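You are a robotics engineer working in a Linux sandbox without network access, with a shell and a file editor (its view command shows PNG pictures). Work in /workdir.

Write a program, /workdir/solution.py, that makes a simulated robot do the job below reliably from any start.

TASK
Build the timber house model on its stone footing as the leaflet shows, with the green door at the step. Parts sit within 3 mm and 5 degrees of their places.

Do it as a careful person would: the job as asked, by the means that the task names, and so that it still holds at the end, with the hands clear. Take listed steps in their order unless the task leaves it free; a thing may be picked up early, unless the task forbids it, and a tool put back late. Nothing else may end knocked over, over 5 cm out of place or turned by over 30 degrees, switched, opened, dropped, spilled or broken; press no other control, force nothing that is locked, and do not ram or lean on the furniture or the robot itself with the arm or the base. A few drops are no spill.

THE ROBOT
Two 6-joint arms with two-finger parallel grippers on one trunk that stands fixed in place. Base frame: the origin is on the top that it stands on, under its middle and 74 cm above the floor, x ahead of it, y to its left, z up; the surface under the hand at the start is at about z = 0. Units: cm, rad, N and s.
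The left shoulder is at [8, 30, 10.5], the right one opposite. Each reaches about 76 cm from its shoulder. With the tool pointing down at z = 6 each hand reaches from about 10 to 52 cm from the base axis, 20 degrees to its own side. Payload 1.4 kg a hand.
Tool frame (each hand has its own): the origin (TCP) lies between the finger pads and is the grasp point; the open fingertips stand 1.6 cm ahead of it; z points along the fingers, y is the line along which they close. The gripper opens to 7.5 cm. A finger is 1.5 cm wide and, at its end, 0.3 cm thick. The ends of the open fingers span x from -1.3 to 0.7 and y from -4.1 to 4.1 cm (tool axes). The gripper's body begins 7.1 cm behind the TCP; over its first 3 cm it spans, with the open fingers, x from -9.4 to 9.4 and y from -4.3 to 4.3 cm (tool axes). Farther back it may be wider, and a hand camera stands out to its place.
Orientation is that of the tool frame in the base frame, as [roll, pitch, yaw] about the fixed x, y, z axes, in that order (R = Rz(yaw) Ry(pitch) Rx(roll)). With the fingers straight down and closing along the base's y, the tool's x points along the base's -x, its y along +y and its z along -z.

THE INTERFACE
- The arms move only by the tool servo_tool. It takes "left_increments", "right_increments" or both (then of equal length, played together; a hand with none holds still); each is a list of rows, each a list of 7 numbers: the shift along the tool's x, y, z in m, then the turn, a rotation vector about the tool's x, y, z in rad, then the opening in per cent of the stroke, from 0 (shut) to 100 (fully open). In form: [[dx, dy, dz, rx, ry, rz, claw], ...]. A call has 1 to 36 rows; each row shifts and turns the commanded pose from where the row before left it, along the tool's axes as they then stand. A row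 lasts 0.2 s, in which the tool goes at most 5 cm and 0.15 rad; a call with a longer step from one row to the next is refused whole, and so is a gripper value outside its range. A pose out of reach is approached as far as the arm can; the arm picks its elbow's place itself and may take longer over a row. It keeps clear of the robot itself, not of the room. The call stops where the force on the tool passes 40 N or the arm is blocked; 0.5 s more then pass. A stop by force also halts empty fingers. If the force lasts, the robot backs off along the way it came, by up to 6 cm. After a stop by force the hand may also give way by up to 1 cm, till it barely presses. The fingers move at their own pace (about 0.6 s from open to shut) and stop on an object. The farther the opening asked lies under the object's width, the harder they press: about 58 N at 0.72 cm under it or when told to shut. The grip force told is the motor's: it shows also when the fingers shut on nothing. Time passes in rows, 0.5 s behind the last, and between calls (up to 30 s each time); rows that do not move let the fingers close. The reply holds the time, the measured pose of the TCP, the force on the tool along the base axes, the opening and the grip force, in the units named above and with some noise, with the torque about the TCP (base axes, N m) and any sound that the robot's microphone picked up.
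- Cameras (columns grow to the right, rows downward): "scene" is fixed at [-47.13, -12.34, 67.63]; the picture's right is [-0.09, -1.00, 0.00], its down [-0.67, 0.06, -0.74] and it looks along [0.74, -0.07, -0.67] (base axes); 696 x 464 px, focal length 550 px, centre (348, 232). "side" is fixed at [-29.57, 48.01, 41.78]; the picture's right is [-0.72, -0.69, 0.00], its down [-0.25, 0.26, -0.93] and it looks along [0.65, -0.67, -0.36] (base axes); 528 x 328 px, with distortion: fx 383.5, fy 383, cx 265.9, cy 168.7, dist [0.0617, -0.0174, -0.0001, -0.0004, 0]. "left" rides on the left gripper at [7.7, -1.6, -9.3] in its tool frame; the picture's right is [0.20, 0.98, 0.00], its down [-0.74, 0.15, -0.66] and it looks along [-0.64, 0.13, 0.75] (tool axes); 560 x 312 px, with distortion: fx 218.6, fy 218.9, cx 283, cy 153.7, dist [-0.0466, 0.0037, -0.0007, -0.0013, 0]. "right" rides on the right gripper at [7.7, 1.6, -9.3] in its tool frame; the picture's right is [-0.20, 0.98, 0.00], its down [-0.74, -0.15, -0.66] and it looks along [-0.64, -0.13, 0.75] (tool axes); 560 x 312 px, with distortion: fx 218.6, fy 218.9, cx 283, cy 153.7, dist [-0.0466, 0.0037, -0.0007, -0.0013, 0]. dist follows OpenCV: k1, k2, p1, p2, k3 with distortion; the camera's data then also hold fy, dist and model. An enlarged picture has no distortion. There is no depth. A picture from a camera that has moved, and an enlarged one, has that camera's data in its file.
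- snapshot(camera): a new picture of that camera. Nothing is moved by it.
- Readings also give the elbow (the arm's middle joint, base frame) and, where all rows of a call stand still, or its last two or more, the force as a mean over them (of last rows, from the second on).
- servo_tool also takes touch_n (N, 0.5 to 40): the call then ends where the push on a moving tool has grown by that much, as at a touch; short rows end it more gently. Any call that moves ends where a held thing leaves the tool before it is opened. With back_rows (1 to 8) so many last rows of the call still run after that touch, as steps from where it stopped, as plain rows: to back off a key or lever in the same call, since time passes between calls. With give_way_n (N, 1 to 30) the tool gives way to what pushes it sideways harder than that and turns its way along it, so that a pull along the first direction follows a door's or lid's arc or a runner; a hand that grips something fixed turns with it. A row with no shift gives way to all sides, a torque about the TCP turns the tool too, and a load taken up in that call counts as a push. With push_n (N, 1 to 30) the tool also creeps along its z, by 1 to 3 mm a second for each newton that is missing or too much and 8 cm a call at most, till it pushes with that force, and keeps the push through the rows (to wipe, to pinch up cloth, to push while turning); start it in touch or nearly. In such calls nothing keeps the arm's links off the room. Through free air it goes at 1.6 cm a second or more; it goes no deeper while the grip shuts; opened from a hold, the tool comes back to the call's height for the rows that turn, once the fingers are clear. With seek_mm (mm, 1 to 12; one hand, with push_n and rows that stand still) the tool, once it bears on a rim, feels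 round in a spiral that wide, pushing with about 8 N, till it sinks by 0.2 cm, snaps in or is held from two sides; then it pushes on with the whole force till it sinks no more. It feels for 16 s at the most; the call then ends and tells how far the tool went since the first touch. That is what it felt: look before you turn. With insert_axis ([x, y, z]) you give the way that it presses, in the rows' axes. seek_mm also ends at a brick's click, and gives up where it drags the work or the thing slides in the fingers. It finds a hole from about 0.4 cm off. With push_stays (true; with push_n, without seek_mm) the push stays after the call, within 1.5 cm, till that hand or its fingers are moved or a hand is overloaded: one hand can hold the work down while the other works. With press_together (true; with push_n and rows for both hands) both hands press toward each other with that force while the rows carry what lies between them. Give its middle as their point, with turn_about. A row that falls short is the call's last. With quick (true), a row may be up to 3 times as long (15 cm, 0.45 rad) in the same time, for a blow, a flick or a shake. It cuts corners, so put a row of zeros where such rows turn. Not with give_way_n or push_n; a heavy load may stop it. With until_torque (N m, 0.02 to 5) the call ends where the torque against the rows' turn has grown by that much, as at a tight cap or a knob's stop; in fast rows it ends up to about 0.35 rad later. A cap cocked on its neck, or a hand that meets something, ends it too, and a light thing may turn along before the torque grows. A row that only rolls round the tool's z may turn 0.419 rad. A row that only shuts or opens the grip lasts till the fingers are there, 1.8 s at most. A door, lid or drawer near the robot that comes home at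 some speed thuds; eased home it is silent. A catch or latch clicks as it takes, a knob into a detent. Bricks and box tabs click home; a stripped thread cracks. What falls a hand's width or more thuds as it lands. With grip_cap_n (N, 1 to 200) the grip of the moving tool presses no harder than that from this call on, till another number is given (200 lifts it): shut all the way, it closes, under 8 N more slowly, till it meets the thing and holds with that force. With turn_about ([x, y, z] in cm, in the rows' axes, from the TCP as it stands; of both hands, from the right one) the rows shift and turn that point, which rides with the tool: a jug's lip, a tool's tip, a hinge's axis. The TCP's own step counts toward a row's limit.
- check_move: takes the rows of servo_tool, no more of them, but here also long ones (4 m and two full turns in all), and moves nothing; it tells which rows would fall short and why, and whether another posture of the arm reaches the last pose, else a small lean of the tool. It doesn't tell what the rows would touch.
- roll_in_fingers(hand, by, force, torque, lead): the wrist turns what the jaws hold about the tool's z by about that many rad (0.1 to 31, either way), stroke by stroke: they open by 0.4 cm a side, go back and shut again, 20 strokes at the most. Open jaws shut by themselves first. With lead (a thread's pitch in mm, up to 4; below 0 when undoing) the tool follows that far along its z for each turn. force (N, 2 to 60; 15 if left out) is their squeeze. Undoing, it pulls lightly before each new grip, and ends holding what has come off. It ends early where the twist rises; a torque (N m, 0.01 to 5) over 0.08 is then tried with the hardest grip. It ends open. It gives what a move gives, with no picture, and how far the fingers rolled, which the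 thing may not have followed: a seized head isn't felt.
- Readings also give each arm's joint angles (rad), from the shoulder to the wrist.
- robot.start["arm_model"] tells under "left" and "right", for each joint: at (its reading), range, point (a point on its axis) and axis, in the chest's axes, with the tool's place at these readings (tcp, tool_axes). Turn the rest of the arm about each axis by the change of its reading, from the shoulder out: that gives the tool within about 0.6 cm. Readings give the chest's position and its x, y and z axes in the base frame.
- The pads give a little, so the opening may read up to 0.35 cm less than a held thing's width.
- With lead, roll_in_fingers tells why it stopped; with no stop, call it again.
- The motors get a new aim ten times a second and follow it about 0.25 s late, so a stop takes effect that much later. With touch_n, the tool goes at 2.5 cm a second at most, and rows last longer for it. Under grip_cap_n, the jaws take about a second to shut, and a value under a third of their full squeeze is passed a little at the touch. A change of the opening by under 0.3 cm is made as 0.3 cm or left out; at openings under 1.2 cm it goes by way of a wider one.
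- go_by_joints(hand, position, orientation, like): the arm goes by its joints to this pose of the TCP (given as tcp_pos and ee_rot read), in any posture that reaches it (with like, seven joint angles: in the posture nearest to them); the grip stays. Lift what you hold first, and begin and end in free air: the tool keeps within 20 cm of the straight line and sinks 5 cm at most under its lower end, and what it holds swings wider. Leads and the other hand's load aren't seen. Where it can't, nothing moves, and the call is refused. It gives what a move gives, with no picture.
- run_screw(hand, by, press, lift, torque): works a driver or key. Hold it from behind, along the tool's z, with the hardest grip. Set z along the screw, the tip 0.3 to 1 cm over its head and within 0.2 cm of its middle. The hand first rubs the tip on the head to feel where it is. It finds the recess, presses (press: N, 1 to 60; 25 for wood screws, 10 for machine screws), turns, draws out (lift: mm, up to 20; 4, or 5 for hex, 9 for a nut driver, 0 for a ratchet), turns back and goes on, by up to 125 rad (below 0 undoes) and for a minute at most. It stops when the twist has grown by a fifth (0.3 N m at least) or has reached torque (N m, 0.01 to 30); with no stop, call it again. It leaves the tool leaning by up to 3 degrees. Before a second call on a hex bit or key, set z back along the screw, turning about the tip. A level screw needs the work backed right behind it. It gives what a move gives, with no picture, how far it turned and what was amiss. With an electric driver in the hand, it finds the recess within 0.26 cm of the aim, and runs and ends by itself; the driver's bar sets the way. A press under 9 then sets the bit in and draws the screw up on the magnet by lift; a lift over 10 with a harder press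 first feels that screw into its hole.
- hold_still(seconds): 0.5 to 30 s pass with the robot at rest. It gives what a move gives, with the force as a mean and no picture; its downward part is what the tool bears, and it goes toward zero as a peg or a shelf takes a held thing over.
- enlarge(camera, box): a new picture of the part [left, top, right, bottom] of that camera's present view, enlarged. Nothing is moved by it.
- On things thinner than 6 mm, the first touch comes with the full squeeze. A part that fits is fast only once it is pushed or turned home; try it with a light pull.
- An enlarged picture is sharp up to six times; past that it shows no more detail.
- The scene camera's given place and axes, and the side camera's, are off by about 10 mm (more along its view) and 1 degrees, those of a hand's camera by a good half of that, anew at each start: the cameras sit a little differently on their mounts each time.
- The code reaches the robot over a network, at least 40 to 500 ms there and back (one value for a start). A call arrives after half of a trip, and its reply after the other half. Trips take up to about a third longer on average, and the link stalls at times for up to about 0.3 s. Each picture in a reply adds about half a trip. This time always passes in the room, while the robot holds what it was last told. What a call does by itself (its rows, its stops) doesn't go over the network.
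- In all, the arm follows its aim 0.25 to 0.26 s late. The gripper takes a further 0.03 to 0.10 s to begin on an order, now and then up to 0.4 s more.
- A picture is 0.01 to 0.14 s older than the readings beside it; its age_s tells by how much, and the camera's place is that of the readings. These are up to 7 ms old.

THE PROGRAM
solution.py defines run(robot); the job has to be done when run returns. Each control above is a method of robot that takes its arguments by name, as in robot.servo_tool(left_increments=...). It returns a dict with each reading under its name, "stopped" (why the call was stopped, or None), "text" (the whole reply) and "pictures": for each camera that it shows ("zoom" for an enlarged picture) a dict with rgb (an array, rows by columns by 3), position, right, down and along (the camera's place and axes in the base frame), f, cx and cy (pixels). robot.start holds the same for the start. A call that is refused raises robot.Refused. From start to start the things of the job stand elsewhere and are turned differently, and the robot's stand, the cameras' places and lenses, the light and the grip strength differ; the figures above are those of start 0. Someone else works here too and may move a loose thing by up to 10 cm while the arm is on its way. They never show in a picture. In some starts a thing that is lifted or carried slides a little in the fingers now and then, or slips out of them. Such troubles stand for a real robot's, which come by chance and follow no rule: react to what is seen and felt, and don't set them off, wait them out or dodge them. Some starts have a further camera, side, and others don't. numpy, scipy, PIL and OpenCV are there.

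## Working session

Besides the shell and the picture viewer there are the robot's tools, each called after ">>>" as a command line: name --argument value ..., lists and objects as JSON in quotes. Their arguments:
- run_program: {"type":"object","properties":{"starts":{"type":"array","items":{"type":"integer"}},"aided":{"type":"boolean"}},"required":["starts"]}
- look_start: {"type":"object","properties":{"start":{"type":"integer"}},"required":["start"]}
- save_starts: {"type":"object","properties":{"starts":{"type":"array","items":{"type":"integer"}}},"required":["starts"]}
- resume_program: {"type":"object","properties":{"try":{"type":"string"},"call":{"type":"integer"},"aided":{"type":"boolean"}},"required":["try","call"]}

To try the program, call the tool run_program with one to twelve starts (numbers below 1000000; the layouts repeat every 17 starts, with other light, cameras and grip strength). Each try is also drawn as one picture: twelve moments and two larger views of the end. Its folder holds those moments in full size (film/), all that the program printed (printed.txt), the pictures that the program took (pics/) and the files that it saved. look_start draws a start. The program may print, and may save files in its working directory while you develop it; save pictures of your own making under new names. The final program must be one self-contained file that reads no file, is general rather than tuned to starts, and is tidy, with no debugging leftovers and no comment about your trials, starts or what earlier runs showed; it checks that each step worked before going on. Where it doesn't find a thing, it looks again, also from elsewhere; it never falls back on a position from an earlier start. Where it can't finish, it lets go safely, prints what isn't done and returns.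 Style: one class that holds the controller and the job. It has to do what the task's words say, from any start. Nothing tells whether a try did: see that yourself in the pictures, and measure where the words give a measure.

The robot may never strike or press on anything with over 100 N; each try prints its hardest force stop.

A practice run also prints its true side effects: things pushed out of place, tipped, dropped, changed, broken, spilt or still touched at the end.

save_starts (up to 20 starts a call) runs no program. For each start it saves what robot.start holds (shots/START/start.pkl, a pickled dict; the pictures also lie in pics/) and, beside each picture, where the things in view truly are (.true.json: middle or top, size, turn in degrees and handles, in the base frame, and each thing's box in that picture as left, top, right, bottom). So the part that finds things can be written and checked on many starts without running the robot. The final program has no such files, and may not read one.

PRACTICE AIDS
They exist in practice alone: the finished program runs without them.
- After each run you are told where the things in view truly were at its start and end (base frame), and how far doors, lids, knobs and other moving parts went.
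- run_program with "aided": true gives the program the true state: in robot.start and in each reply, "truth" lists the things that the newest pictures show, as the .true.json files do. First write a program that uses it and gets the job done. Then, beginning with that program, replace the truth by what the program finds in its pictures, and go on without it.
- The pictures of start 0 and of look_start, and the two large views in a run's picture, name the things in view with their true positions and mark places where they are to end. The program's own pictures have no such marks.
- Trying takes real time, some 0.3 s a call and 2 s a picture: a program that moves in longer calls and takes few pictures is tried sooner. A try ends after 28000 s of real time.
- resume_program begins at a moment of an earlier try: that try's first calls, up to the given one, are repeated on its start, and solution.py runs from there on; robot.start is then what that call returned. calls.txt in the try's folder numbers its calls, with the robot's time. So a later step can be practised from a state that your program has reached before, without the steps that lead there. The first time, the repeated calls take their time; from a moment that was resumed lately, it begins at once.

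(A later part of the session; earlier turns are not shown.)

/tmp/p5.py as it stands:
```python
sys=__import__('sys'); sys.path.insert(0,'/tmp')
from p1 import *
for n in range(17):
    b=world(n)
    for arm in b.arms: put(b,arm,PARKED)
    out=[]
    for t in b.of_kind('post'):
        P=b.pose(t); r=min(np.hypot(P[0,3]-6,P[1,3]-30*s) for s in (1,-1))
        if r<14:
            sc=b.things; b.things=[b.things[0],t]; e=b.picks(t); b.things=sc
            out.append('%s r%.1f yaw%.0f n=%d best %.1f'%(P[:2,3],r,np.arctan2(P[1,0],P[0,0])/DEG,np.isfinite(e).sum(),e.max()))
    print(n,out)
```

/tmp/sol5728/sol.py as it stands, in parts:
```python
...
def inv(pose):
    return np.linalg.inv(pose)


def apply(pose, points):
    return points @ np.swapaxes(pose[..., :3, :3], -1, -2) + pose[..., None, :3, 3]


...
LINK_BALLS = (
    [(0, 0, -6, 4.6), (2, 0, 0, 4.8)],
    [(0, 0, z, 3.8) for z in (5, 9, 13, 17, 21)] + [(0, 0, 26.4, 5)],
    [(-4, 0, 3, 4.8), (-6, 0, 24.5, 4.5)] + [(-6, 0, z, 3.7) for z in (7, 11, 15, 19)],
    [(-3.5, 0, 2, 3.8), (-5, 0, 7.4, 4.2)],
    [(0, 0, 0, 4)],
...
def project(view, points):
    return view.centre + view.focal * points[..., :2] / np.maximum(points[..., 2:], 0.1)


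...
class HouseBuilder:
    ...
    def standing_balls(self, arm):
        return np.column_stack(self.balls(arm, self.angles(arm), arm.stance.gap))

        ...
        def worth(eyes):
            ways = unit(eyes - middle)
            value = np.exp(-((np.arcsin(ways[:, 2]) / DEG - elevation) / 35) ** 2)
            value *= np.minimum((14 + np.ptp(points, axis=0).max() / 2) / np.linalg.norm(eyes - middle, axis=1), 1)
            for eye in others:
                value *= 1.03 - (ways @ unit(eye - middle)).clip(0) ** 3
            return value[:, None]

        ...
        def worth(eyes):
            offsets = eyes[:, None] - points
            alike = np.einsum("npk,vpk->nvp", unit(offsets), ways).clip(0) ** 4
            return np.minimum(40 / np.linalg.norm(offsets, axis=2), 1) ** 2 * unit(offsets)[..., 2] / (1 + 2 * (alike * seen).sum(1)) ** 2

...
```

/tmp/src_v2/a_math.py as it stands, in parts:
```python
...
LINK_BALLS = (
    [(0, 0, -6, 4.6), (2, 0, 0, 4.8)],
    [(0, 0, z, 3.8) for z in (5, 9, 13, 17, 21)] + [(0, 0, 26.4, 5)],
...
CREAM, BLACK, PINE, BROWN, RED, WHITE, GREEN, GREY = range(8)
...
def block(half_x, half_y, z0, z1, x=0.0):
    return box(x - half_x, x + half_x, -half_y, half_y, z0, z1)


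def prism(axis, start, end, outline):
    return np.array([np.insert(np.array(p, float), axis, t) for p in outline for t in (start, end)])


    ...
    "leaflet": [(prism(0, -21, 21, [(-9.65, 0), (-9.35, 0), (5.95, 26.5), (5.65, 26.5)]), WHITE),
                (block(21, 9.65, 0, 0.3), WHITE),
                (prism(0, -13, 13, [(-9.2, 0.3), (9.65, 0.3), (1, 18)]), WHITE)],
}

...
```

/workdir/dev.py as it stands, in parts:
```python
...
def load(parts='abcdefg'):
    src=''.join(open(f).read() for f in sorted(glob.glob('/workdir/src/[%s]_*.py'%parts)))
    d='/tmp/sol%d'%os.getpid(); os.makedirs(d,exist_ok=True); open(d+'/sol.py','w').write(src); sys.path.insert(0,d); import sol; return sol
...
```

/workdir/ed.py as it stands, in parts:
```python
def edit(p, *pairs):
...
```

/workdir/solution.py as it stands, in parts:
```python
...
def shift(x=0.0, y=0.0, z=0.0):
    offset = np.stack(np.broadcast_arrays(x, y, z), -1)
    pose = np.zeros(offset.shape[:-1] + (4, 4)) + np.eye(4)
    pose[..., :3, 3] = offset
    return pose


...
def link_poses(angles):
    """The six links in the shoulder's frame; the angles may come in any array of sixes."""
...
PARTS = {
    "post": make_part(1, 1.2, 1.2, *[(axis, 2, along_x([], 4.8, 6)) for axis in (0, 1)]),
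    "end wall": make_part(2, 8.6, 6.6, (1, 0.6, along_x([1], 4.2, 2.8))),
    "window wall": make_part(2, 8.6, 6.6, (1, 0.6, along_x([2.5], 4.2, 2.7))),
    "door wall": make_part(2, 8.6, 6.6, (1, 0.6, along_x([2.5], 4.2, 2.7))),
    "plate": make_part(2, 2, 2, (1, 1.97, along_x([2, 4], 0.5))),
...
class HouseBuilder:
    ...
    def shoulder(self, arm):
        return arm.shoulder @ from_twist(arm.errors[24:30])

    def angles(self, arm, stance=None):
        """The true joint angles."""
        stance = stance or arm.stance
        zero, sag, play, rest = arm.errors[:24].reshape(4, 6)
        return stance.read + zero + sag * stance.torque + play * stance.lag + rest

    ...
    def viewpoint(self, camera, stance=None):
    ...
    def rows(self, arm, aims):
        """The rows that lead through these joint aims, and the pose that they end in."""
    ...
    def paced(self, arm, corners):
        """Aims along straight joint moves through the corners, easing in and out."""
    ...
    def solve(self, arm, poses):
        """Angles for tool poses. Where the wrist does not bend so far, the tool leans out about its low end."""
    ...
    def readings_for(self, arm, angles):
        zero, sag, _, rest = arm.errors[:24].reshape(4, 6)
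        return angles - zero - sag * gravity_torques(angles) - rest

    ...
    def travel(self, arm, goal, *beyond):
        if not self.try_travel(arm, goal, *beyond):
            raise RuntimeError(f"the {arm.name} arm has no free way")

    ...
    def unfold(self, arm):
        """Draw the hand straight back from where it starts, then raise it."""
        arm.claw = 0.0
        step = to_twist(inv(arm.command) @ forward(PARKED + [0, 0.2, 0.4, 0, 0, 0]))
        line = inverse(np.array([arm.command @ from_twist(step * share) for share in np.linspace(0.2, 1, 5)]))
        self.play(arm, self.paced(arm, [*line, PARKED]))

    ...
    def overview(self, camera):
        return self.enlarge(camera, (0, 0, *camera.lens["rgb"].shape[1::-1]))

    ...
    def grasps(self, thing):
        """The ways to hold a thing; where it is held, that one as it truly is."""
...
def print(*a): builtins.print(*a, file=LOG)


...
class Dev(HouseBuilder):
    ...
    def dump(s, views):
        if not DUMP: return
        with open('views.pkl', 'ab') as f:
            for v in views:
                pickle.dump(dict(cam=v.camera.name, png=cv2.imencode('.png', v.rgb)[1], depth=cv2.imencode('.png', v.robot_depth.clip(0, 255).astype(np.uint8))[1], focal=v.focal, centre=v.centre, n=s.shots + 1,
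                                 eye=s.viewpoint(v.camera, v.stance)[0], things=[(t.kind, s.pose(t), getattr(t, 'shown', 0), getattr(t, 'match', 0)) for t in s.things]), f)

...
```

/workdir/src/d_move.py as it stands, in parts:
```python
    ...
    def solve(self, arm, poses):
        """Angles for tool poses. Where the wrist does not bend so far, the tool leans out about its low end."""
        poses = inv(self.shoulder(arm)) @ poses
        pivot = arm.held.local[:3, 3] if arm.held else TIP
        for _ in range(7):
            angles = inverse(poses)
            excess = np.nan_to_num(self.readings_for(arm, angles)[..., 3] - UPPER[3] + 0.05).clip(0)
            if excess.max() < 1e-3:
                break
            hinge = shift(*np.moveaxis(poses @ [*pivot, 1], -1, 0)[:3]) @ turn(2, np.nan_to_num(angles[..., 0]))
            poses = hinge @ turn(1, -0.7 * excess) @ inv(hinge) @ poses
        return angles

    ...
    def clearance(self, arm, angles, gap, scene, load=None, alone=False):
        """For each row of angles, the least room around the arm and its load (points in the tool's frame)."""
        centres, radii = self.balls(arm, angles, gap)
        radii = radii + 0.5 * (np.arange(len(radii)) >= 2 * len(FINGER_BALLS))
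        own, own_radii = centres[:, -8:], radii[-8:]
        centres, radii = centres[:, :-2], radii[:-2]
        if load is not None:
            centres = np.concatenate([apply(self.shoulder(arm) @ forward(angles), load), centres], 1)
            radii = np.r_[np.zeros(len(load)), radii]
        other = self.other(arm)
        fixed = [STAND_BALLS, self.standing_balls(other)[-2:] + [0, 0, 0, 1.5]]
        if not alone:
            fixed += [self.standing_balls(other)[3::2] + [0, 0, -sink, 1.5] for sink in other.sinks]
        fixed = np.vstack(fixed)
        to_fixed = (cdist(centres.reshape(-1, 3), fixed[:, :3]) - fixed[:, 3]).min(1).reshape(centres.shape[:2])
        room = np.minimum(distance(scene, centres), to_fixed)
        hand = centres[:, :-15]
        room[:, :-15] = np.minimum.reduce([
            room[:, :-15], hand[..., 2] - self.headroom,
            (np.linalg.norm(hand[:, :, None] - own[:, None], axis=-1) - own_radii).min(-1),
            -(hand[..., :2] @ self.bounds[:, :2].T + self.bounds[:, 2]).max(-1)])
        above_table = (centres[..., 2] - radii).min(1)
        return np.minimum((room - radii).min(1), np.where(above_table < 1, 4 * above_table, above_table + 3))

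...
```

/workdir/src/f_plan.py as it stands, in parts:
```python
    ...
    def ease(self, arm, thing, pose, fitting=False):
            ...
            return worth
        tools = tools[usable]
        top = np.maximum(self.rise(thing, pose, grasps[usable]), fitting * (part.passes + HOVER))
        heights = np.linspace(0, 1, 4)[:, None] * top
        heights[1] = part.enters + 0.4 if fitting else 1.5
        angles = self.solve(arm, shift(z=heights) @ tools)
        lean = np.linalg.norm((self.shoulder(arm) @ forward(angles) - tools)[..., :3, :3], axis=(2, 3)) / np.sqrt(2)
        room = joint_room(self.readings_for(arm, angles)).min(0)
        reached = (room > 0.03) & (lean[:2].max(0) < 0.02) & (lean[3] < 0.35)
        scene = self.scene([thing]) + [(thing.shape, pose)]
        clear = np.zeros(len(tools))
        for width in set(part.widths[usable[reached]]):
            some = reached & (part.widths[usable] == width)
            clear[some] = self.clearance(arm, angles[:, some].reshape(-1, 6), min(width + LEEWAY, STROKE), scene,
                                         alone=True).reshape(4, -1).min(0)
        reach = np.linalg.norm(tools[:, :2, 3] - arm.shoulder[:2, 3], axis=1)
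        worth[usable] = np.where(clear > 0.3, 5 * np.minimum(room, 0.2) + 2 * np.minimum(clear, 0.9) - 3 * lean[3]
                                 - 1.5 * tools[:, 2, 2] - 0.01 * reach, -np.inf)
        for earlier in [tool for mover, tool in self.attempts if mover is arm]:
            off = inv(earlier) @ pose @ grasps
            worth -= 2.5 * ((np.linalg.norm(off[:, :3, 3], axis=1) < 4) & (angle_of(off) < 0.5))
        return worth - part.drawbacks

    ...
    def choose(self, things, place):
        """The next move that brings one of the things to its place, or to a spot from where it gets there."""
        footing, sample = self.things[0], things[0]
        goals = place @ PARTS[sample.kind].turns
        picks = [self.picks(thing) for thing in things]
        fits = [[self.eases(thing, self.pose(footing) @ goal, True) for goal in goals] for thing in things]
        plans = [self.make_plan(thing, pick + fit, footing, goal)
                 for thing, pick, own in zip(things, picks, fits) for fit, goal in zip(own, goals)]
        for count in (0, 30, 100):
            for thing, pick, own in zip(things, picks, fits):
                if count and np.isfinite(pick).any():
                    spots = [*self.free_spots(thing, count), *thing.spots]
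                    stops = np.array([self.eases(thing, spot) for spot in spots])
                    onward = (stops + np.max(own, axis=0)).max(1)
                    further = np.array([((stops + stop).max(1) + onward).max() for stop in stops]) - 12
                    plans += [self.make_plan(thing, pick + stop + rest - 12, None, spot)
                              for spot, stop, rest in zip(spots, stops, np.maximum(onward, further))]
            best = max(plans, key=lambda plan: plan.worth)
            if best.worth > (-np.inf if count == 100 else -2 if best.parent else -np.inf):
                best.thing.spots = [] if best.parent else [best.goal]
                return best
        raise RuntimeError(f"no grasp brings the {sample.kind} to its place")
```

```bash
cd /workdir && cat > exp/e11.py <<'E'

import pickle
np.set_printoptions(precision=2, suppress=True, linewidth=200)
def run(robot):
    b = HouseBuilder(robot)
    for arm in b.arms: b.unfold(arm)
    arm = b.arms[0]; part = PARTS['post']
    for k in (28, 26, 120, 311):
      out = []
      for r in (10.5, 9.5, 8.8, 8, 7, 6):
        P = shift(6 + r * np.cos(.69), 30 + r * np.sin(.69))
        q = b.solve(arm, shift(z=np.array([14, 6.5, 4, 2, 0])) @ P @ part.grasps[k])
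        arm.claw = 50
        try:
            aims = b.paced(arm, b.readings_for(arm, q)); aims = aims[::-1 - len(aims) // 36][::-1]
            t = robot.check_move(**b.rows(arm, aims)[0])['text']
        except Exception as e: t = str(e)
        out.append('%.1f:%s' % (r, 'ok' if 'every' in t else t[t.find('('):][:75]))
      print(k, ' | '.join(out))
    arm.claw = 0
    # look at the other arm's base
    other = b.arms[1]; V = []
    for q in ([1.35, 0.1, 1.5, 0.9, 0.0, 0], [1.15, 0.2, 1.5, 1.0, 0.0, 0]):
        b.travel(other, np.array(q)); v = b.overview(other)
        V.append((v.rgb, v.focal, v.centre, b.viewpoint(other)[0], b.shoulder(arm) @ link_poses(b.angles(arm))))
    pickle.dump(V, open('v.pkl', 'wb'))
E
cat src/*.py exp/e11.py > solution.py
```

```text
(no output)
```

>>> run_program --starts '[11]'

```text
start 11: the program ran to its end; ended at 16 s after 32 calls; force stops 0; side effects: none; picture: runs/021_start11/film.png
truly, at the start (base frame, cm): stone footing middle [39.2, 13.1, 1.3], turned -100.0 degrees; corner post middle [19.1, 17.6, 4.9], turned -65.0 degrees; corner post middle [21.0, 26.0, 4.9], turned -19.0 degrees; corner post middle [25.7, 30.3, 4.9], turned -64.0 degrees; corner post middle [12.8, 35.6, 4.9], turned 0.0 degrees; window wall middle [38.3, 38.4, 3.9], turned -8.0 degrees; end wall middle [37.5, 32.9, 3.9], turned -8.0 degrees; end wall middle [39.1, 43.8, 3.9], turned -8.0 degrees; door wall middle [39.9, 49.3, 3.9], turned -8.0 degrees; wall plate middle [17.6, -8.0, 0.5], turned -97.0 degrees; wall plate middle [24.7, -13.7, 0.5], turned -90.0 degrees; gable middle [38.9, -1.2, 2.3], turned -91.0 degrees; gable middle [37.5, -6.3, 2.3], turned -105.0 degrees; ridge beam middle [28.8, -12.7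, 2.6], turned -89.0 degrees; roof middle [48.5, -24.0, 3.2], turned -80.0 degrees; chimney middle [36.2, -27.2, 1.5], turned -60.0 degrees
truly, at the end (base frame, cm): stone footing middle [39.2, 13.1, 1.3], turned -100.0 degrees; corner post middle [19.1, 17.6, 4.9], turned -65.0 degrees; corner post middle [21.0, 26.0, 4.9], turned -19.0 degrees; corner post middle [25.7, 30.3, 4.9], turned -64.0 degrees; corner post middle [12.8, 35.6, 4.9], turned 0.0 degrees; window wall middle [38.3, 38.4, 3.9], turned -8.0 degrees; end wall middle [37.5, 32.9, 3.9], turned -8.0 degrees; end wall middle [39.1, 43.8, 3.9], turned -8.0 degrees; door wall middle [39.9, 49.3, 3.9], turned -8.0 degrees; wall plate middle [17.6, -8.0, 0.5], turned -97.0 degrees; wall plate middle [24.7, -13.7, 0.5], turned -90.0 degrees; gable middle [38.9, -1.2, 2.3], turned -91.0 degrees; gable middle [37.5, -6.3, 2.3], turned -105.0 degrees; ridge beam middle [28.8, -12.7, 2.6], turned -89.0 degrees; roof middle [48.5, -24.0, 3.2], turned -80.0 degrees; chimney middle [36.2, -27.2, 1.5], turned -60.0 degrees
28 10.5:ok | 9.5:(row 14: joint 4 at its end (1 is at the shoulder); short by 0.6 cm and 0.0 | 8.8:(row 14: joint 4 at its end (1 is at the shoulder); short by 1.2 cm and 0.0 | 8.0:(row 13: joint 4 at its end (1 is at the shoulder); short by 0.8 cm and 0.0 | 7.0:(row 2: joint 4 at its end (1 is at the shoulder); short by 0.4 cm and 0.05 | 6.0:(row 5: joint 4 at its end (1 is at the shoulder); short by 1.0 cm and 0.05
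26 10.5:ok | 9.5:ok | 8.8:ok | 8.0:ok | 7.0:(row 6: joint 4 at its end (1 is at the shoulder); short by 1.8 cm and 0.12 | 6.0:(row 6: joint 4 at its end (1 is at the shoulder); short by 1.6 cm and 0.08
120 10.5:ok | 9.5:ok | 8.8:ok | 8.0:(row 5: joint 4 at its end (1 is at the shoulder); short by 0.8 cm and 0.05 | 7.0:(row 6: joint 4 at its end (1 is at the shoulder); short by 0.9 cm and 0.05 | 6.0:(row 7: joint 4 at its end (1 is at the shoulder); short by 1.9 cm and 0.12
311 10.5:(row 15: the arm would meet the robot's body; short by 0.6 cm and 0.0 rad;  | 9.5:(row 15: the arm would meet the robot's body; short by 0.9 cm and 0.0 rad;  | 8.8:(row 15: the arm would meet the robot's body; short by 0.9 cm and 0.0 rad;  | 8.0:(row 4: joint 4 at its end (1 is at the shoulder); short by 3.0 cm and 0.12 | 7.0:(row 5: joint 4 at its end (1 is at the shoulder); short by 3.1 cm and 0.07 | 6.0:(row 4: joint 4 at its end (1 is at the shoulder); short by 0.8 cm and 0.01
```

```bash
cd /workdir && cat > /tmp/c2.py <<'E'
from dev import *
V=pickle.load(open('runs/021_start11/v.pkl','rb')); ims=[]
for rgb,f,c,eye,links in V:
    v=Record(focal=f,centre=c); sc=3
    im=cv2.resize((255*(rgb[...,::-1]/255.)**.55).astype(np.uint8),None,fx=sc,fy=sc,interpolation=cv2.INTER_CUBIC)
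    for k in (0,1):
        B=np.array(LINK_BALLS[k]); p=apply(inv(eye)@links[k],B[:,:3])
        for q,r in zip(p[:3],B[:,3]): cv2.circle(im,((project(v,q)+.5)*sc).astype(int),int(sc*f*r/q[2]),(0,255,0),1); cv2.circle(im,((project(v,q)+.5)*sc).astype(int),2,(0,0,255),-1)
    u=(project(v,apply(inv(eye)@links[0],np.array([[0,0,-3.]]))[0])*sc).astype(int); print(u,apply(inv(eye)@links[0],np.array([[0,0,-3.]])))
    im=np.pad(im,((300,300),(300,300),(0,0))); ims.append(im[u[1]+50:u[1]+550,u[0]+50:u[0]+550])
cv2.imwrite('v/a.png',np.hstack(ims))
E
./py /tmp/c2.py
```

```text
[1117  241] [[ 14.47 -11.31  31.04]]
[1397  335] [[25.66 -5.62 27.24]]
```

View /workdir/v/a.png

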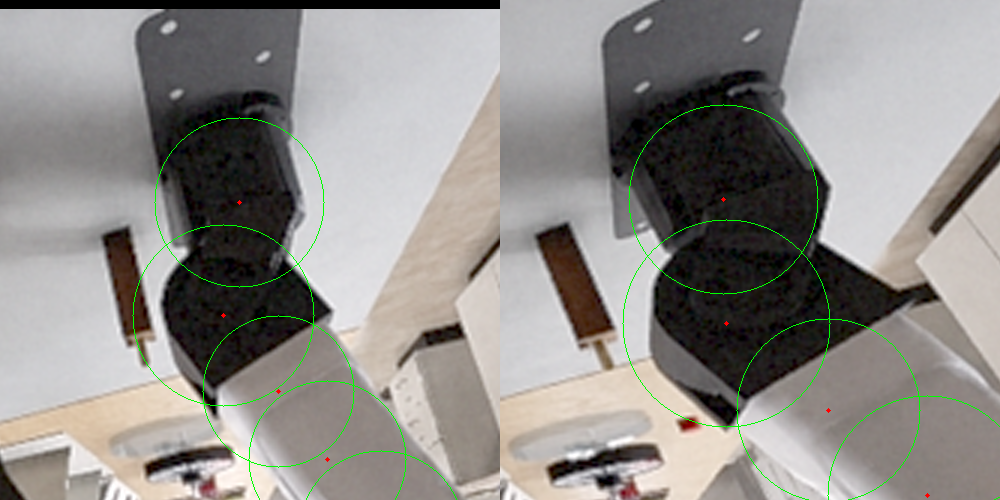

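```bash
cd /workdir && cat > /tmp/e2.py <<'E'
from ed import edit
edit('src/a_math.py',
 ("[(0, 0, -6, 4.6), (2, 0, 0, 4.8)]", "[(0, 0, -6, 3.9), (2, 0, 0, 3.7)]"),
 ("""                (block(21, 9.65, 0, 0.3), WHITE),
                (prism(0, -13, 13, [(-9.2, 0.3), (9.65, 0.3), (1, 18)]), WHITE)],
""", """                (block(21, 9.65, 0, 0.3), WHITE)]
    + [(prism(0, x - 0.15, x + 0.15, [(-9.2, 0.3), (9.65, 0.3), (1, 18)]), WHITE) for x in (-10.5, 10.5)],
"""))
edit('src/d_move.py', ("self.standing_balls(other)[-2:] + [0, 0, 0, 1.5]", "self.standing_balls(other)[-2:] + [0, 0, 0, 3]"),
 ("        for _ in range(7):", "        for _ in range(12):"))
edit('src/f_plan.py',
 ("reached = (room > 0.03)", "reached = (room > 0.02)"),
 ("""        worth[usable] = np.where(clear > 0.3, 5 * np.minimum(room, 0.2) + 2 * np.minimum(clear, 0.9) - 3 * lean[3]
                                 - 1.5 * tools[:, 2, 2] - 0.01 * reach, -np.inf)
""", """        merit = (np.interp(clear, [0.05, 0.3, 0.9], [-12, 0.6, 1.8]) + np.interp(room, [0.02, 0.035, 0.2], [-5, 0.2, 1])
                 - 3 * lean[3] - 1.5 * tools[:, 2, 2] - 0.01 * reach)
        worth[usable] = np.where(clear > 0.05, merit, -np.inf)
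"""),
 ("            if best.worth > (-np.inf if count == 100 else -2 if best.parent else -np.inf):", "            if best.worth > enough:"),
 ("        for count in (0, 30, 100):", "        for count, enough in ((0, 0), (30, -6), (100, -np.inf)):"))
E
python3 /tmp/e2.py && ./py /tmp/p5.py | grep -v '\[\]' && ./py /tmp/p1.py 11 && ./mk
```

```text
1 ['[16.4 36.2] r12.1 yaw-14 n=30 best 3.8']
2 ['[16.7 28.9] r10.8 yaw38 n=14 best 3.6']
4 ['[17.3 37.4] r13.5 yaw30 n=45 best 3.6']
6 ['[17.1 23.7] r12.8 yaw-99 n=57 best 3.7']
7 ['[19.5 28.4] r13.6 yaw-54 n=38 best 4.0']
8 ['[14.6 39.4] r12.7 yaw16 n=20 best 3.8']
9 ['[14.5 21.9] r11.7 yaw-68 n=25 best 3.5']
11 ['[12.8 35.6] r8.8 yaw0 n=4 best 1.6']
14 ['[ 12.1 -19. ] r12.6 yaw-56 n=69 best 3.9', '[  1.1 -17.6] r13.3 yaw-6 n=49 best 4.0']
15 ['[13.1 18.6] r13.4 yaw-112 n=69 best 4.0', '[18.9 32.2] r13.1 yaw7 n=47 best 3.5']
11 ['leaflet'] po l 7.2 t8 r1,1|po l 7.2 t15 r1,1|po l 8.0 t8 r1,1|po l 4.8 t15 r1,5|wi l 6.6 t30 r1,3|en l 7.5 t23 r1,2|en l 7.4 t23 r1,3|do l 7.0 t15 r1,3|pl l 6.8 t0 r1,3|pl l 6.0 t23 r4,3|ga l 7.3 t15 r4,3|ga l 7.1 t15 r1,2|ri r 6.9 t45 r1,3|RO[ 19. -14.] r 1.2 t7 r1,4|ro r 6.0 t52 r1,4|ch r 6.7 t45 r1,4 29s
```

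>>> run_program --starts '[17,14,11,2]' --aided true

```text
start 17: the program ran to its end; ended at 2255 s after 1317 calls; force stops 0; side effects: none; picture: runs/022_start17/film.png
truly, at the start (base frame, cm): stone footing middle [26.8, -14.1, 1.3], turned -40.0 degrees; corner post middle [10.8, -15.2, 4.9], turned -28.0 degrees; corner post middle [-7.4, -19.5, 1.0], turned -59.0 degrees; corner post middle [7.3, -8.6, 4.9], turned -19.0 degrees; corner post middle [-8.7, -7.5, 4.9], turned 81.0 degrees; window wall middle [10.4, 6.6, 3.9], turned 48.0 degrees; end wall middle [14.5, 3.0, 3.9], turned 48.0 degrees; end wall middle [6.3, 10.3, 3.9], turned 48.0 degrees; door wall middle [2.2, 13.9, 3.9], turned 48.0 degrees; wall plate middle [28.9, -37.5, 0.5], turned -29.0 degrees; wall plate middle [21.3, -38.1, 0.5], turned -46.0 degrees; gable middle [43.3, -21.4, 2.3], turned -50.0 degrees; gable middle [48.3, -27.3, 2.3], turned -39.0 degrees; ridge beam middle [40.3, -34.9, 2.6], turned -48.0 degrees; roof middle [67.1, -28.9, 3.2], turned -39.0 degrees; chimney middle [44.1, -47.4, 1.5], turned -79.0 degrees
truly, at the end (base frame, cm): stone footing middle [26.8, -14.1, 1.3], turned -40.0 degrees; corner post middle [34.0, -14.8, 5.7], turned 140.0 degrees; corner post middle [28.8, -21.0, 5.7], turned 50.0 degrees; corner post middle [24.8, -7.1, 5.7], turned -130.0 degrees; corner post middle [19.6, -13.3, 5.7], turned -39.0 degrees; window wall middle [29.4, -11.0, 5.3], turned 140.0 degrees; end wall middle [22.2, -10.2, 5.3], turned 50.0 degrees; end wall middle [31.4, -17.9, 5.3], turned 50.0 degrees; door wall middle [24.3, -17.2, 5.3], turned -40.0 degrees; wall plate middle [24.2, -17.1, 9.1], turned 140.0 degrees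; gable middle [22.2, -10.2, 11.9], turned -40.0 degrees; gable middle [31.4, -17.9, 11.9], turned -40.0 degrees; ridge beam middle [26.8, -14.0, 15.0], turned -40.0 degrees; roof middle [26.8, -14.0, 13.0], turned -40.0 degrees; chimney middle [26.7, -14.0, 17.7], turned -40.0 degrees; house leaflet middle [49.0, 0.7, 13.3], turned -43.0 degrees
END troubles 5 call 1317 clock 2255 cpu 662

start 14: the program ran to its end; ended at 2250 s after 1127 calls; force stops 0; side effects: none; picture: runs/022_start14/film.png
truly, at the start (base frame, cm): stone footing middle [30.2, -13.0, 1.3], turned -36.0 degrees; corner post middle [12.1, -19.0, 4.9], turned -56.0 degrees; corner post middle [2.4, -9.2, 4.9], turned 13.0 degrees; corner post middle [1.1, -17.6, 4.9], turned -6.0 degrees; corner post middle [-2.0, -12.1, 4.9], turned 65.0 degrees; window wall middle [11.9, 4.6, 3.9], turned 38.0 degrees; end wall middle [15.4, 0.3, 3.9], turned 38.0 degrees; end wall middle [8.5, 8.9, 3.9], turned 38.0 degrees; door wall middle [5.1, 13.2, 3.9], turned 38.0 degrees; wall plate middle [26.5, -46.3, 0.5], turned -10.0 degrees; wall plate middle [29.3, -34.2, 0.5], turned -34.0 degrees; gable middle [42.9, -22.4, 2.3], turned -58.0 degrees; gable middle [48.7, -28.7, 2.3], turned -48.0 degrees; ridge beam middle [42.9, -36.8, 2.6], turned -45.0 degrees; roof middle [66.8, -29.8, 3.2], turned -49.0 degrees; house leaflet middle [48.7, 0.1, 13.3], turned -47.0 degrees
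truly, at the end (base frame, cm): stone footing middle [30.2, -13.0, 1.3], turned -36.0 degrees; corner post middle [27.7, -6.3, 5.7], turned -126.0 degrees; corner post middle [37.5, -13.3, 5.7], turned 144.0 degrees; corner post middle [23.0, -12.8, 5.7], turned -36.0 degrees; corner post middle [32.7, -19.8, 5.7], turned 55.0 degrees; window wall middle [32.6, -9.8, 5.3], turned 144.0 degrees; end wall middle [25.4, -9.6, 5.3], turned 54.0 degrees; end wall middle [35.1, -16.5, 5.3], turned 54.0 degrees; door wall middle [27.9, -16.3, 5.3], turned -36.0 degrees; wall plate middle [27.9, -16.3, 9.1], turned 144.0 degrees; wall plate middle [32.5, -9.8, 9.1], turned 144.0 degrees; gable middle [25.3, -9.5, 11.9], turned -36.0 degrees; gable middle [35.1, -16.5, 11.9], turned -36.0 degrees; ridge beam middle [30.1, -13.0, 15.0], turned -36.0 degrees; roof middle [30.1, -13.0, 13.0], turned -36.0 degrees; chimney middle [30.1, -13.0, 17.7], turned -36.0 degrees
  raise RuntimeError(f"the {arm.name} arm was stopped: {reply['stopped'] or 'it fell short'}")
RuntimeError: the right arm was stopped: it fell short

END troubles 3 call 1127 clock 2250 cpu 474

start 11: the program ran to its end; ended at 653 s after 339 calls; force stops 0; side effects: none; picture: runs/022_start11/film.png
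truly, at the start (base frame, cm): stone footing middle [39.2, 13.1, 1.3], turned -100.0 degrees; corner post middle [19.1, 17.6, 4.9], turned -65.0 degrees; corner post middle [21.0, 26.0, 4.9], turned -19.0 degrees; corner post middle [25.7, 30.3, 4.9], turned -64.0 degrees; corner post middle [12.8, 35.6, 4.9], turned 0.0 degrees; window wall middle [38.3, 38.4, 3.9], turned -8.0 degrees; end wall middle [37.5, 32.9, 3.9], turned -8.0 degrees; end wall middle [39.1, 43.8, 3.9], turned -8.0 degrees; door wall middle [39.9, 49.3, 3.9], turned -8.0 degrees; wall plate middle [17.6, -8.0, 0.5], turned -97.0 degrees; wall plate middle [24.7, -13.7, 0.5], turned -90.0 degrees; gable middle [38.9, -1.2, 2.3], turned -91.0 degrees; gable middle [37.5, -6.3, 2.3], turned -105.0 degrees; ridge beam middle [28.8, -12.7, 2.6], turned -89.0 degrees; roof middle [48.5, -24.0, 3.2], turned -80.0 degrees; chimney middle [36.2, -27.2, 1.5], turned -60.0 degrees
truly, at the end (base frame, cm): stone footing middle [39.2, 13.1, 1.3], turned -100.0 degrees; corner post middle [36.3, 19.8, 5.7], turned -100.0 degrees; corner post middle [42.0, 6.5, 5.7], turned 79.0 degrees; corner post middle [44.2, 18.3, 5.7], turned 170.0 degrees; corner post middle [12.8, 35.6, 4.9], turned 0.0 degrees; window wall middle [38.3, 38.4, 3.9], turned -8.0 degrees; end wall middle [37.5, 32.9, 3.9], turned -8.0 degrees; end wall middle [39.1, 43.8, 3.9], turned -8.0 degrees; door wall middle [39.9, 49.3, 3.9], turned -8.0 degrees; wall plate middle [17.6, -8.0, 0.5], turned -97.0 degrees; wall plate middle [24.7, -13.7, 0.5], turned -90.0 degrees; gable middle [38.9, -1.2, 2.3], turned -91.0 degrees; gable middle [37.5, -6.3, 2.3], turned -105.0 degrees; ridge beam middle [28.8, -12.7, 2.6], turned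 -89.0 degrees; roof middle [48.5, -24.0, 3.2], turned -80.0 degrees; chimney middle [36.2, -27.2, 1.5], turned -60.0 degrees
   raise RuntimeError(f"the {arm.name} arm was stopped: {reply['stopped'] or 'it fell short'}")
RuntimeError: the left arm was stopped: it fell short

END troubles 9 call 338 clock 652 cpu 271

start 2: the program ran to its end; ended at 1092 s after 734 calls; force stops 0; side effects: none; picture: runs/022_start2/film.png
truly, at the start (base frame, cm): stone footing middle [33.0, 16.0, 1.3], turned -82.0 degrees; corner post middle [22.2, 29.7, 4.9], turned -108.0 degrees; corner post middle [16.7, 28.9, 4.9], turned 38.0 degrees; corner post middle [17.4, 39.3, 4.9], turned -73.0 degrees; corner post middle [20.2, 48.8, 4.9], turned -23.0 degrees; window wall middle [39.9, 42.8, 3.9], turned 6.0 degrees; end wall middle [40.6, 37.3, 3.9], turned 6.0 degrees; end wall middle [39.3, 48.3, 3.9], turned 6.0 degrees; door wall middle [38.7, 53.7, 3.9], turned 6.0 degrees; wall plate middle [12.5, 5.4, 0.5], turned -95.0 degrees; wall plate middle [19.2, -2.4, 0.5], turned -88.0 degrees; gable middle [40.8, -0.4, 2.3], turned -87.0 degrees; gable middle [41.4, -6.6, 2.3], turned -89.0 degrees; ridge beam middle [31.5, -12.8, 2.6], turned -77.0 degrees; roof middle [49.6, -20.4, 3.2], turned -123.0 degrees; chimney middle [35.1, -26.0, 1.5], turned -111.0 degrees
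truly, at the end (base frame, cm): stone footing middle [33.0, 16.0, 1.3], turned -82.0 degrees; corner post middle [28.2, 21.4, 5.7], turned -82.0 degrees; corner post middle [29.9, 9.5, 5.7], turned 9.0 degrees; corner post middle [37.8, 10.6, 5.7], turned 98.0 degrees; corner post middle [36.2, 22.5, 5.7], turned -172.0 degrees; window wall middle [37.0, 16.6, 5.3], turned -82.0 degrees; end wall middle [32.3, 22.0, 5.3], turned 8.0 degrees; end wall middle [33.9, 10.1, 5.3], turned 8.0 degrees; door wall middle [29.2, 54.4, 0.3], turned 56.0 degrees; wall plate middle [12.5, 5.4, 0.5], turned -95.0 degrees; wall plate middle [19.2, -2.4, 0.5], turned -88.0 degrees; gable middle [40.8, -0.4, 2.3], turned -87.0 degrees; gable middle [41.4, -6.6, 2.3], turned -89.0 degrees; ridge beam middle [31.5, -12.8, 2.6], turned -77.0 degrees; roof middle [49.6, -20.4, 3.2], turned -123.0 degrees; chimney middle [35.1, -26.0, 1.5], turned -111.0 degrees
r
    if s.total > 10: raise ValueError('too many troubles')
                     ^^^^^^^^^^^^^^^^^^^^^^^^^^^^^^^^^^^^^
ValueError: too many troubles

END troubles 11 call 734 clock 1092 cpu 274
```

```bash
cd /workdir; for n in 17 14; do echo "#### $n"; ./lg 022_start$n 150 | grep -E "PLAN|TROUBLE|REVIEW|follow|STOPPED|SOUND|TURNED|Error" | cut -c1-110 | awk '/PLAN/{if($4=="pick"){next}} {print}'; done
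```

```text
#### 17
PLAN 15 post place right 3.8 [ 7.4 -8.5  6.8] direct 
PLAN 14 post place right 3.8 [ 10.8 -15.2   6.7] direct 
TROUBLE the right arm has no free way 
TROUBLE the right arm has no free way 
TROUBLE the right arm has no free way 
   follow 12.9 (np.float64(15.2), array([-0.17, -0.01, -0.08,  0.01,  0.01,  0.01])) [d35] err [0.06 0.   0.08
PLAN 13 post place right -0.8 [-8.5 -7.4  6.5] [ 51. -36.] 
TROUBLE the right arm has no free way 
PLAN 13 post place right -0.9 [-8.6 -7.3  6.7] [27. 23.] 
TROUBLE the right arm has no free way 
PLAN 13 post place right -1.2 [-8.6 -7.3  6.8] [25. 23.] 
   follow 1.3 (np.float64(4.0), array([-0.1 ,  0.03, -0.12,  0.  ,  0.  ,  0.01])) [d37] err [ 0.17 -0.07  0.3
PLAN 13 post place left 3.3 [25.4 23.5  6.3] direct 
   follow 0.9 (np.float64(9.0), array([ 0.08,  0.02,  0.51,  0.  , -0.  ,  0.  ])) [d47] err [ 0.07 -0.04  0.0
PLAN 12 post place left -5.4 [ -3.  -16.5   5.7] [24. 18.] 
   follow 14.4 (np.float64(14.6), array([-0.02,  0.01,  0.01,  0.  , -0.  , -0.  ])) [d61] err [ 0.07  0.1  -0
   follow 8.6 (np.float64(9.3), array([ 0.,  0.,  0.,  0., -0., -0.])) [d63] err [ 0.07  0.13 -0.07] yaw 28 ti
PLAN 12 post place left -2.9 [24.2 18.3  4.4] [31. 21.] 
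   follow 0.2 (np.float64(1.2), array([-0.14,  0.04,  0.27,  0.  ,  0.04, -0.  ])) [d70] err [ 0.17  0.22 -0.0
PLAN 12 post place right 2.8 [30.9 21.   8.1] direct 
   follow 5.0 (np.float64(5.1), array([-0.01,  0.02, -0.17,  0.  ,  0.01,  0.01])) [d80] err [0.06 0.04 0.06] 
REVIEW leaflet [49.   0.7  0. ] 
PLAN 11 window wall pick left 7.5 [10.5  6.8  0.6] direct 
   follow 9.6 (np.float64(10.2), array([ 0.03, -0.  ,  0.  , -0.01,  0.  ,  0.  ])) [d91] err [ 0.07 -0.1  -0.
REVIEW rack [ 8.5  8.6 -0. ] 
PLAN 11 window wall place left 3.6 [30.4 29.6 28.9] direct 
   follow 14.8 (np.float64(14.6), array([-0.01, -0.  ,  0.06,  0.  ,  0.  ,  0.  ])) [d95] err [ 0.07 -0.02 -0
   follow 13.5 (np.float64(13.6), array([ 0.01,  0.  , -0.01, -0.  , -0.  , -0.  ])) [d100] err [ 0.06 -0.03  
   follow 11.1 (np.float64(11.0), array([ 0.01,  0.  , -0.03, -0.  , -0.  ,  0.  ])) [d102] err [ 0.02 -0.04 -
   follow 7.9 (np.float64(7.3), array([ 0.03,  0.01, -0.02,  0.  ,  0.  ,  0.  ])) [d104] err [ 0.02 -0.02 -0.
REVIEW leaflet [48.9  0.5  0. ] 
PLAN 10 end wall pick right 7.6 [14.6  3.1  0.6] direct 
PLAN 10 end wall place right 3.6 [14.5  3.   4.1] direct 
   follow 7.5 (np.float64(7.5), array([ 0.01,  0.  , -0.  ,  0.  , -0.  , -0.  ])) [d116] err [ 0.11 -0.03 -0.
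   follow 3.3 (np.float64(4.9), array([ 0.11,  0.01,  0.26,  0.  , -0.  ,  0.  ])) [d118] err [ 0.08 -0.02 -0.
PLAN 9 end wall pick left 3.6 [ 6.4 10.5  0.6] [11. -8.] 
REVIEW rack [ 8.4  8.6 -0. ] 
PLAN 9 end wall place left -0.5 [31.9 29.9 29.7] [11. -8.] 
PLAN 9 end wall pick right 7.6 [11.1 -7.7  0. ] direct 
REVIEW rack [ 8.7  8.2 -0. ] 
PLAN 9 end wall place right 3.7 [ 31.4 -29.6  29. ] direct 
   follow 1.3 (np.float64(8.9), array([ 0.21,  0.  ,  0.39, -0.  ,  0.01,  0.  ])) [d136] err [0.09 0.   0.04]
REVIEW leaflet [49.   0.7  0. ] 
PLAN 8 door wall pick right 7.0 [ 2.5 14.1  0.6] direct 
PLAN 8 door wall place right 3.1 [ 2.4 13.8  4.8] direct 
PLAN 7 plate place right 3.9 [ 28.8 -37.5   3.2] direct 
   follow 17.1 (np.float64(17.5), array([ 0.02, -0.02, -0.  , -0.01, -0.  , -0.  ])) [d163] err [ 0.01 -0.03  
REVIEW leaflet [49.   0.8  0. ] 
PLAN 6 plate place right 3.9 [ 21.3 -38.    3.4] direct 
PLAN 5 gable place right 3.5 [ 43.2 -21.3   3.6] direct 
   follow -7.2 (np.float64(11.8), array([ 0.13,  0.  ,  0.51,  0.  ,  0.  , -0.  ])) [d183] err [ 0.12 -0.01  
REVIEW leaflet [49.   0.7  0. ] 
PLAN 4 gable place right 3.7 [ 31.  -29.5  30.7] direct 
PLAN 3 ridge beam pick right 6.9 [ 40.2 -34.9  -0. ] direct 
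PLAN 3 ridge beam place right 2.9 [ 40.4 -34.8   5.7] direct 
PLAN 2 roof place right -3.8 [ 66.8 -29.    2.9] [ 46. -37.] 
   follow 7.8 (np.float64(14.0), array([-0.01, -0.02, -0.03, -0.02, -0.  ,  0.02])) [d215] err [ 0.12 -0.    0
   follow 13.6 (np.float64(12.6), array([ 0.02,  0.  , -0.03, -0.  , -0.  , -0.  ])) [d217] err [ 0.16  0.04 -
   follow 14.4 (np.float64(14.0), array([-0.02,  0.01,  0.02,  0.  , -0.  , -0.  ])) [d219] err [0.16 0.01 0.0
PLAN 2 roof place right 1.6 [ 45.6 -36.5   2.9] direct 
   follow 19.0 (np.float64(26.1), array([ 0.01, -0.02, -0.08, -0.01,  0.  ,  0.  ])) [d228] err [-0.02 -0.05  
   follow 17.3 (np.float64(19.2), array([-0.01,  0.03, -0.02,  0.  ,  0.  ,  0.  ])) [d234] err [-0.02 -0.07  
   follow 17.2 (np.float64(18.9), array([-0., -0.,  0., -0.,  0.,  0.])) [d236] err [ 0.01 -0.02  0.14] yaw -0
   follow 17.6 (np.float64(20.1), array([-0.01, -0.02,  0.  , -0.  ,  0.  , -0.  ])) [d239] err [-0.01  0.    
PLAN 1 chimney place right 3.9 [ 44.2 -47.5   3.4] direct 
   follow 4.1 (np.float64(4.3), array([ 0.05,  0.01, -0.05,  0.  ,  0.  , -0.  ])) [d250] err [0.1  0.01 0.04]
#### 14
PLAN 15 post place right 3.8 [ 11.6 -19.    6.6] direct 
   follow 2.3 (np.float64(2.9), array([-0.03, -0.  ,  0.  , -0.  , -0.  , -0.  ])) [d20] err [-0.07  0.06 -0.0
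PLAN 14 post place right 3.9 [ 2.1 -9.   6.8] direct 
TROUBLE the post does not go in 
PLAN 14 post place right 1.4 [ 37.  -13.5   3.9] direct 
PLAN 13 post place right 3.9 [  0.7 -17.5   5.5] direct 
   follow 8.8 (np.float64(10.0), array([-0.06, -0.01, -0.1 , -0.  , -0.01, -0.  ])) [d51] err [0.01 0.06 0.02]
PLAN 12 post place right 3.9 [ -2.3 -12.    6.5] direct 
   follow 2.0 (np.float64(2.9), array([ 0.03,  0.  , -0.01, -0.  , -0.  , -0.  ])) [d53] err [-0.09  0.04  0.0
PLAN 11 window wall pick left 7.4 [11.6  4.7  0.6] direct 
REVIEW rack [ 9.9  6.9 -0. ] 
PLAN 11 window wall place left 3.6 [30.3 30.1 28.8] direct 
PLAN 10 end wall pick right 7.7 [15.   0.4  0.6] direct 
PLAN 10 end wall place right 3.7 [15.   0.3  4.7] direct 
PLAN 9 end wall pick right 0.2 [8.2 9.  0.6] direct 
REVIEW rack [ 9.9  6.9 -0. ] 
PLAN 9 end wall place right -4.5 [ 31.8 -29.8  29.3] direct 
PLAN 8 door wall pick right 7.3 [ 4.9 13.3  0.6] direct 
PLAN 8 door wall place right 3.5 [ 4.8 13.3  4.5] direct 
PLAN 7 plate place right 3.9 [ 28.5 -34.2   3.6] direct 
PLAN 6 plate place right 4.0 [ 25.7 -46.2   3.6] direct 
PLAN 5 gable place right 3.9 [ 42.4 -22.6   4. ] direct 
PLAN 4 gable place right 3.1 [ 48.1 -28.8   3.8] direct 
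PLAN 3 ridge beam pick right 7.0 [ 42.3 -36.9  -0. ] direct 
PLAN 3 ridge beam place right 3.0 [ 42. -37.   6.] direct 
TROUBLE the right arm was stopped: it fell short 
PLAN 2 roof place right -3.6 [ 64.9 -30.2   1.8] [ 28. -37.] 
   follow 19.8 (np.float64(20.7), array([-0.01,  0.  ,  0.01,  0.  , -0.  , -0.  ])) [d168] err [ 0.04 -0.02  
   follow 15.4 (np.float64(14.7), array([ 0.  ,  0.  , -0.07, -0.  ,  0.  ,  0.  ])) [d170] err [0.   0.03 0.0
PLAN 2 roof place right 2.4 [ 26.9 -36.4   3.9] direct 
   follow 19.2 (np.float64(26.2), array([ 0.05,  0.03, -0.16,  0.01,  0.  ,  0.  ])) [d181] err [-0.04 -0.02 -
TROUBLE the roof does not line up 
PLAN 2 roof place right -0.2 [ 29.7 -13.2  18.2] direct 
   follow 15.1 (np.float64(18.4), array([-0.02,  0.1 ,  0.02,  0.01,  0.  ,  0.  ])) [d193] err [ 0.06 -0.05 -
   follow 2.7 (np.float64(3.0), array([ 0.  , -0.02,  0.03, -0.  ,  0.  ,  0.  ])) [d202] err [ 0.19  0.01 -0.
PLAN 1 chimney place right 3.2 [ 55.3 -46.2   3.2] direct 
   follow 2.0 (np.float64(2.6), array([ 0.1 ,  0.03, -0.1 ,  0.  ,  0.  , -0.  ])) [d204] err [-0.03 -0.02  0.
   follow 3.5 (np.float64(3.5), array([ 0.03,  0.01, -0.03,  0.  , -0.01,  0.  ])) [d206] err [ 0.08 -0.01  0.
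   follow 4.4 (np.float64(4.1), array([-0.01,  0.02,  0.01,  0.  , -0.  ,  0.01])) [d208] err [ 0.05 -0.    0.
   follow 5.1 (np.float64(5.4), array([ 0.  ,  0.01,  0.  ,  0.  , -0.  , -0.  ])) [d211] err [ 0.04 -0.02  0.
    raise RuntimeError(f"the {arm.name} arm was stopped: {reply['stopped'] or 'it fell short'}") 
RuntimeError: the right arm was stopped: it fell short 
```

```bash
cd /workdir && echo "#### 11"; sed -n '/PLAN 12/,$p' runs/022_start11/log.txt | grep -v '^ *\[d' | cut -c1-170 | head -40; echo "#### 2"; sed -n '/PLAN 8/,$p' runs/022_start2/log.txt | cut -c1-200 | head -70
```

```text
#### 11
PLAN 12 post pick left 4.8 [12.6 35.7  0. ] direct
TROUBLE the left arm has no free way
=== call 290 clock 500 cpu 165
PLAN 12 post pick left 2.3 [12.6 35.7  0. ] direct
TROUBLE the left arm has no free way
=== call 293 clock 504 cpu 166
PLAN 12 post pick left -0.2 [12.6 35.7  0. ] direct
TROUBLE the left arm has no free way
=== call 296 clock 512 cpu 171
PLAN 12 post pick left -2.7 [12.6 35.7  0. ] direct
TROUBLE the left arm has no free way
=== call 299 clock 521 cpu 177
PLAN 12 post pick left -5.2 [12.6 35.7  0. ] direct
TROUBLE the left arm has no free way
=== call 302 clock 529 cpu 183
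PLAN 12 post pick left -7.7 [12.6 35.7  0. ] direct
TROUBLE the left arm has no free way
=== call 305 clock 553 cpu 204
PLAN 12 post pick left -10.2 [12.6 35.7  0. ] direct
TROUBLE the left arm has no free way
=== call 308 clock 577 cpu 225
PLAN 12 post pick left -12.7 [12.6 35.7  0. ] direct
   hover 24.0 0.88
   hover 28.3 0.95
      steered 0.37 [ -7.   5. -10.  -5.  11.  16.]
   hover 27.6 0.93
TROUBLE row 1 steps farther than a row can; nothing moved
TROUBLE the left arm was stopped: it fell short
=== call 325 clock 619 cpu 248
PLAN 12 post pick left -15.0 [12.6 35.7  0. ] direct
   hover 24.1 0.9
   hover 28.5 0.96
TROUBLE the left arm was stopped: it fell short
Traceback (most recent call last):
  File "solution.py", line 1996, in run
    b.build()
    ~~~~~~~^^
  File "solution.py", line 1866, in build
    if not self.advance():
           ~~~~~~~~~~~~^^
#### 2
PLAN 8 door wall pick left 7.7 [38.1 53.1  0.6] direct
      [d116 c654] err [-0.19 -0.07 -0.05] yaw 1 tilt 0.2/0
   hover 19.1 0.63
   doubt [('door wall', 13, -0.16)]
      [d117 c655] err [-0.19 -0.07 -0.05] yaw 1 tilt 0.2/0
   hover 19.1 0.63
TROUBLE the door wall is not where it was
=== call 656 clock 960 cpu 260
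REVIEW door wall [38.3 53.3  0.6]
      [d118] err [-0.34 -0.09 -0.06] yaw 1 tilt 0.1/0
   study door wall 2 26.9 0.93
   -> True [38.1 53.3  0.6] [-0.  0.  1.]
PLAN 8 door wall pick left 5.6 [38.1 53.3  0.6] direct
      [d119 c671] err [-0.26 -0.01 -0.05] yaw 1 tilt 0.1/0
   hover 19.2 0.92
      [d120 c672] err [-0.27 -0.   -0.06] yaw 1 tilt 0.1/0
   hover 21.0 0.96
      steered 0.11 [ 3. -6.  9. -5.  7.  3.]
      [d121 c675] err [-0.27 -0.01 -0.06] yaw 1 tilt 0.1/0
   hover 17.6 0.93
      steered 0.11 [ 3. -7. 10. -5.  8.  2.]
   picked -0.62 0.53
   doubt [('rack', 70, 0.24)]
      [d122 c681] err [-0.23  0.07  0.06] yaw -0 tilt 1.8/2
=== call 681 clock 996 cpu 264
REVIEW rack [39.1 45.1 -0. ]
   STOPPED stopped in row 9 (left hand): the held thing left the tool; the commanded pose is now the measured one | clock: 1012.5 ; left_tcp_pos: [23.43, 44.35, 34.04] ; left_ee_rot: [-3.114, 0.768, -
   SOUND ['heard: thud']
TROUBLE the left arm was stopped: stopped in row 9 (left hand): the held thing left the tool; the commanded pose is now the measured one
   SOUND ['heard: thud']
=== call 692 clock 1017 cpu 264
REVIEW rack [39.1 45.1 -0. ]
      [d123] 
   study rack 2 24.0 0.8
   -> True [39.2 45.1 -0. ] [-0. -0.  1.]
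REVIEW door wall [26.7 47.8 32.7]
door wall [(0.65, [31.6, 52.6]), (0.24, [26.4, 55.4]), (0.18, [27.3, 46.9]), (0.15, [30.4, 52.6]), (0.15, [35.2, 58.2]), (0.13, [27.6, 48.6]), (0.1, [32.4, 57.8])]
      [d124] err [-0.21  0.01  0.01] yaw 0 tilt 90.0/90
       [31.6 52.6] (32.1, [(71.2, 0.9)])
      [d125] err [-0.34  0.08  0.01] yaw 0 tilt 90.0/90
   study door wall 2 36.3 0.9
   -> True [31.3 52.5  0.3] [-0.  1. -0.]
TROUBLE no grasp brings the door wall to its place
=== call 730 clock 1083 cpu 272
TROUBLE no grasp brings the door wall to its place
=== call 731 clock 1085 cpu 272
TROUBLE no grasp brings the door wall to its place
=== call 732 clock 1087 cpu 273
TROUBLE no grasp brings the door wall to its place
=== call 733 clock 1089 cpu 273
TROUBLE no grasp brings the door wall to its place
=== call 734 clock 1092 cpu 274
TROUBLE no grasp brings the door wall to its place
Traceback (most recent call last):
  File "solution.py", line 1996, in run
    b.build()
    ~~~~~~~^^
  File "solution.py", line 1865, in build
    self.recover()
    ~~~~~~~~~~~~^^
  File "solution.py", line 1989, in recover
    if s.total > 10: raise ValueError('too many troubles')
                     ^^^^^^^^^^^^^^^^^^^^^^^^^^^^^^^^^^^^^
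ValueError: too many troubles
```

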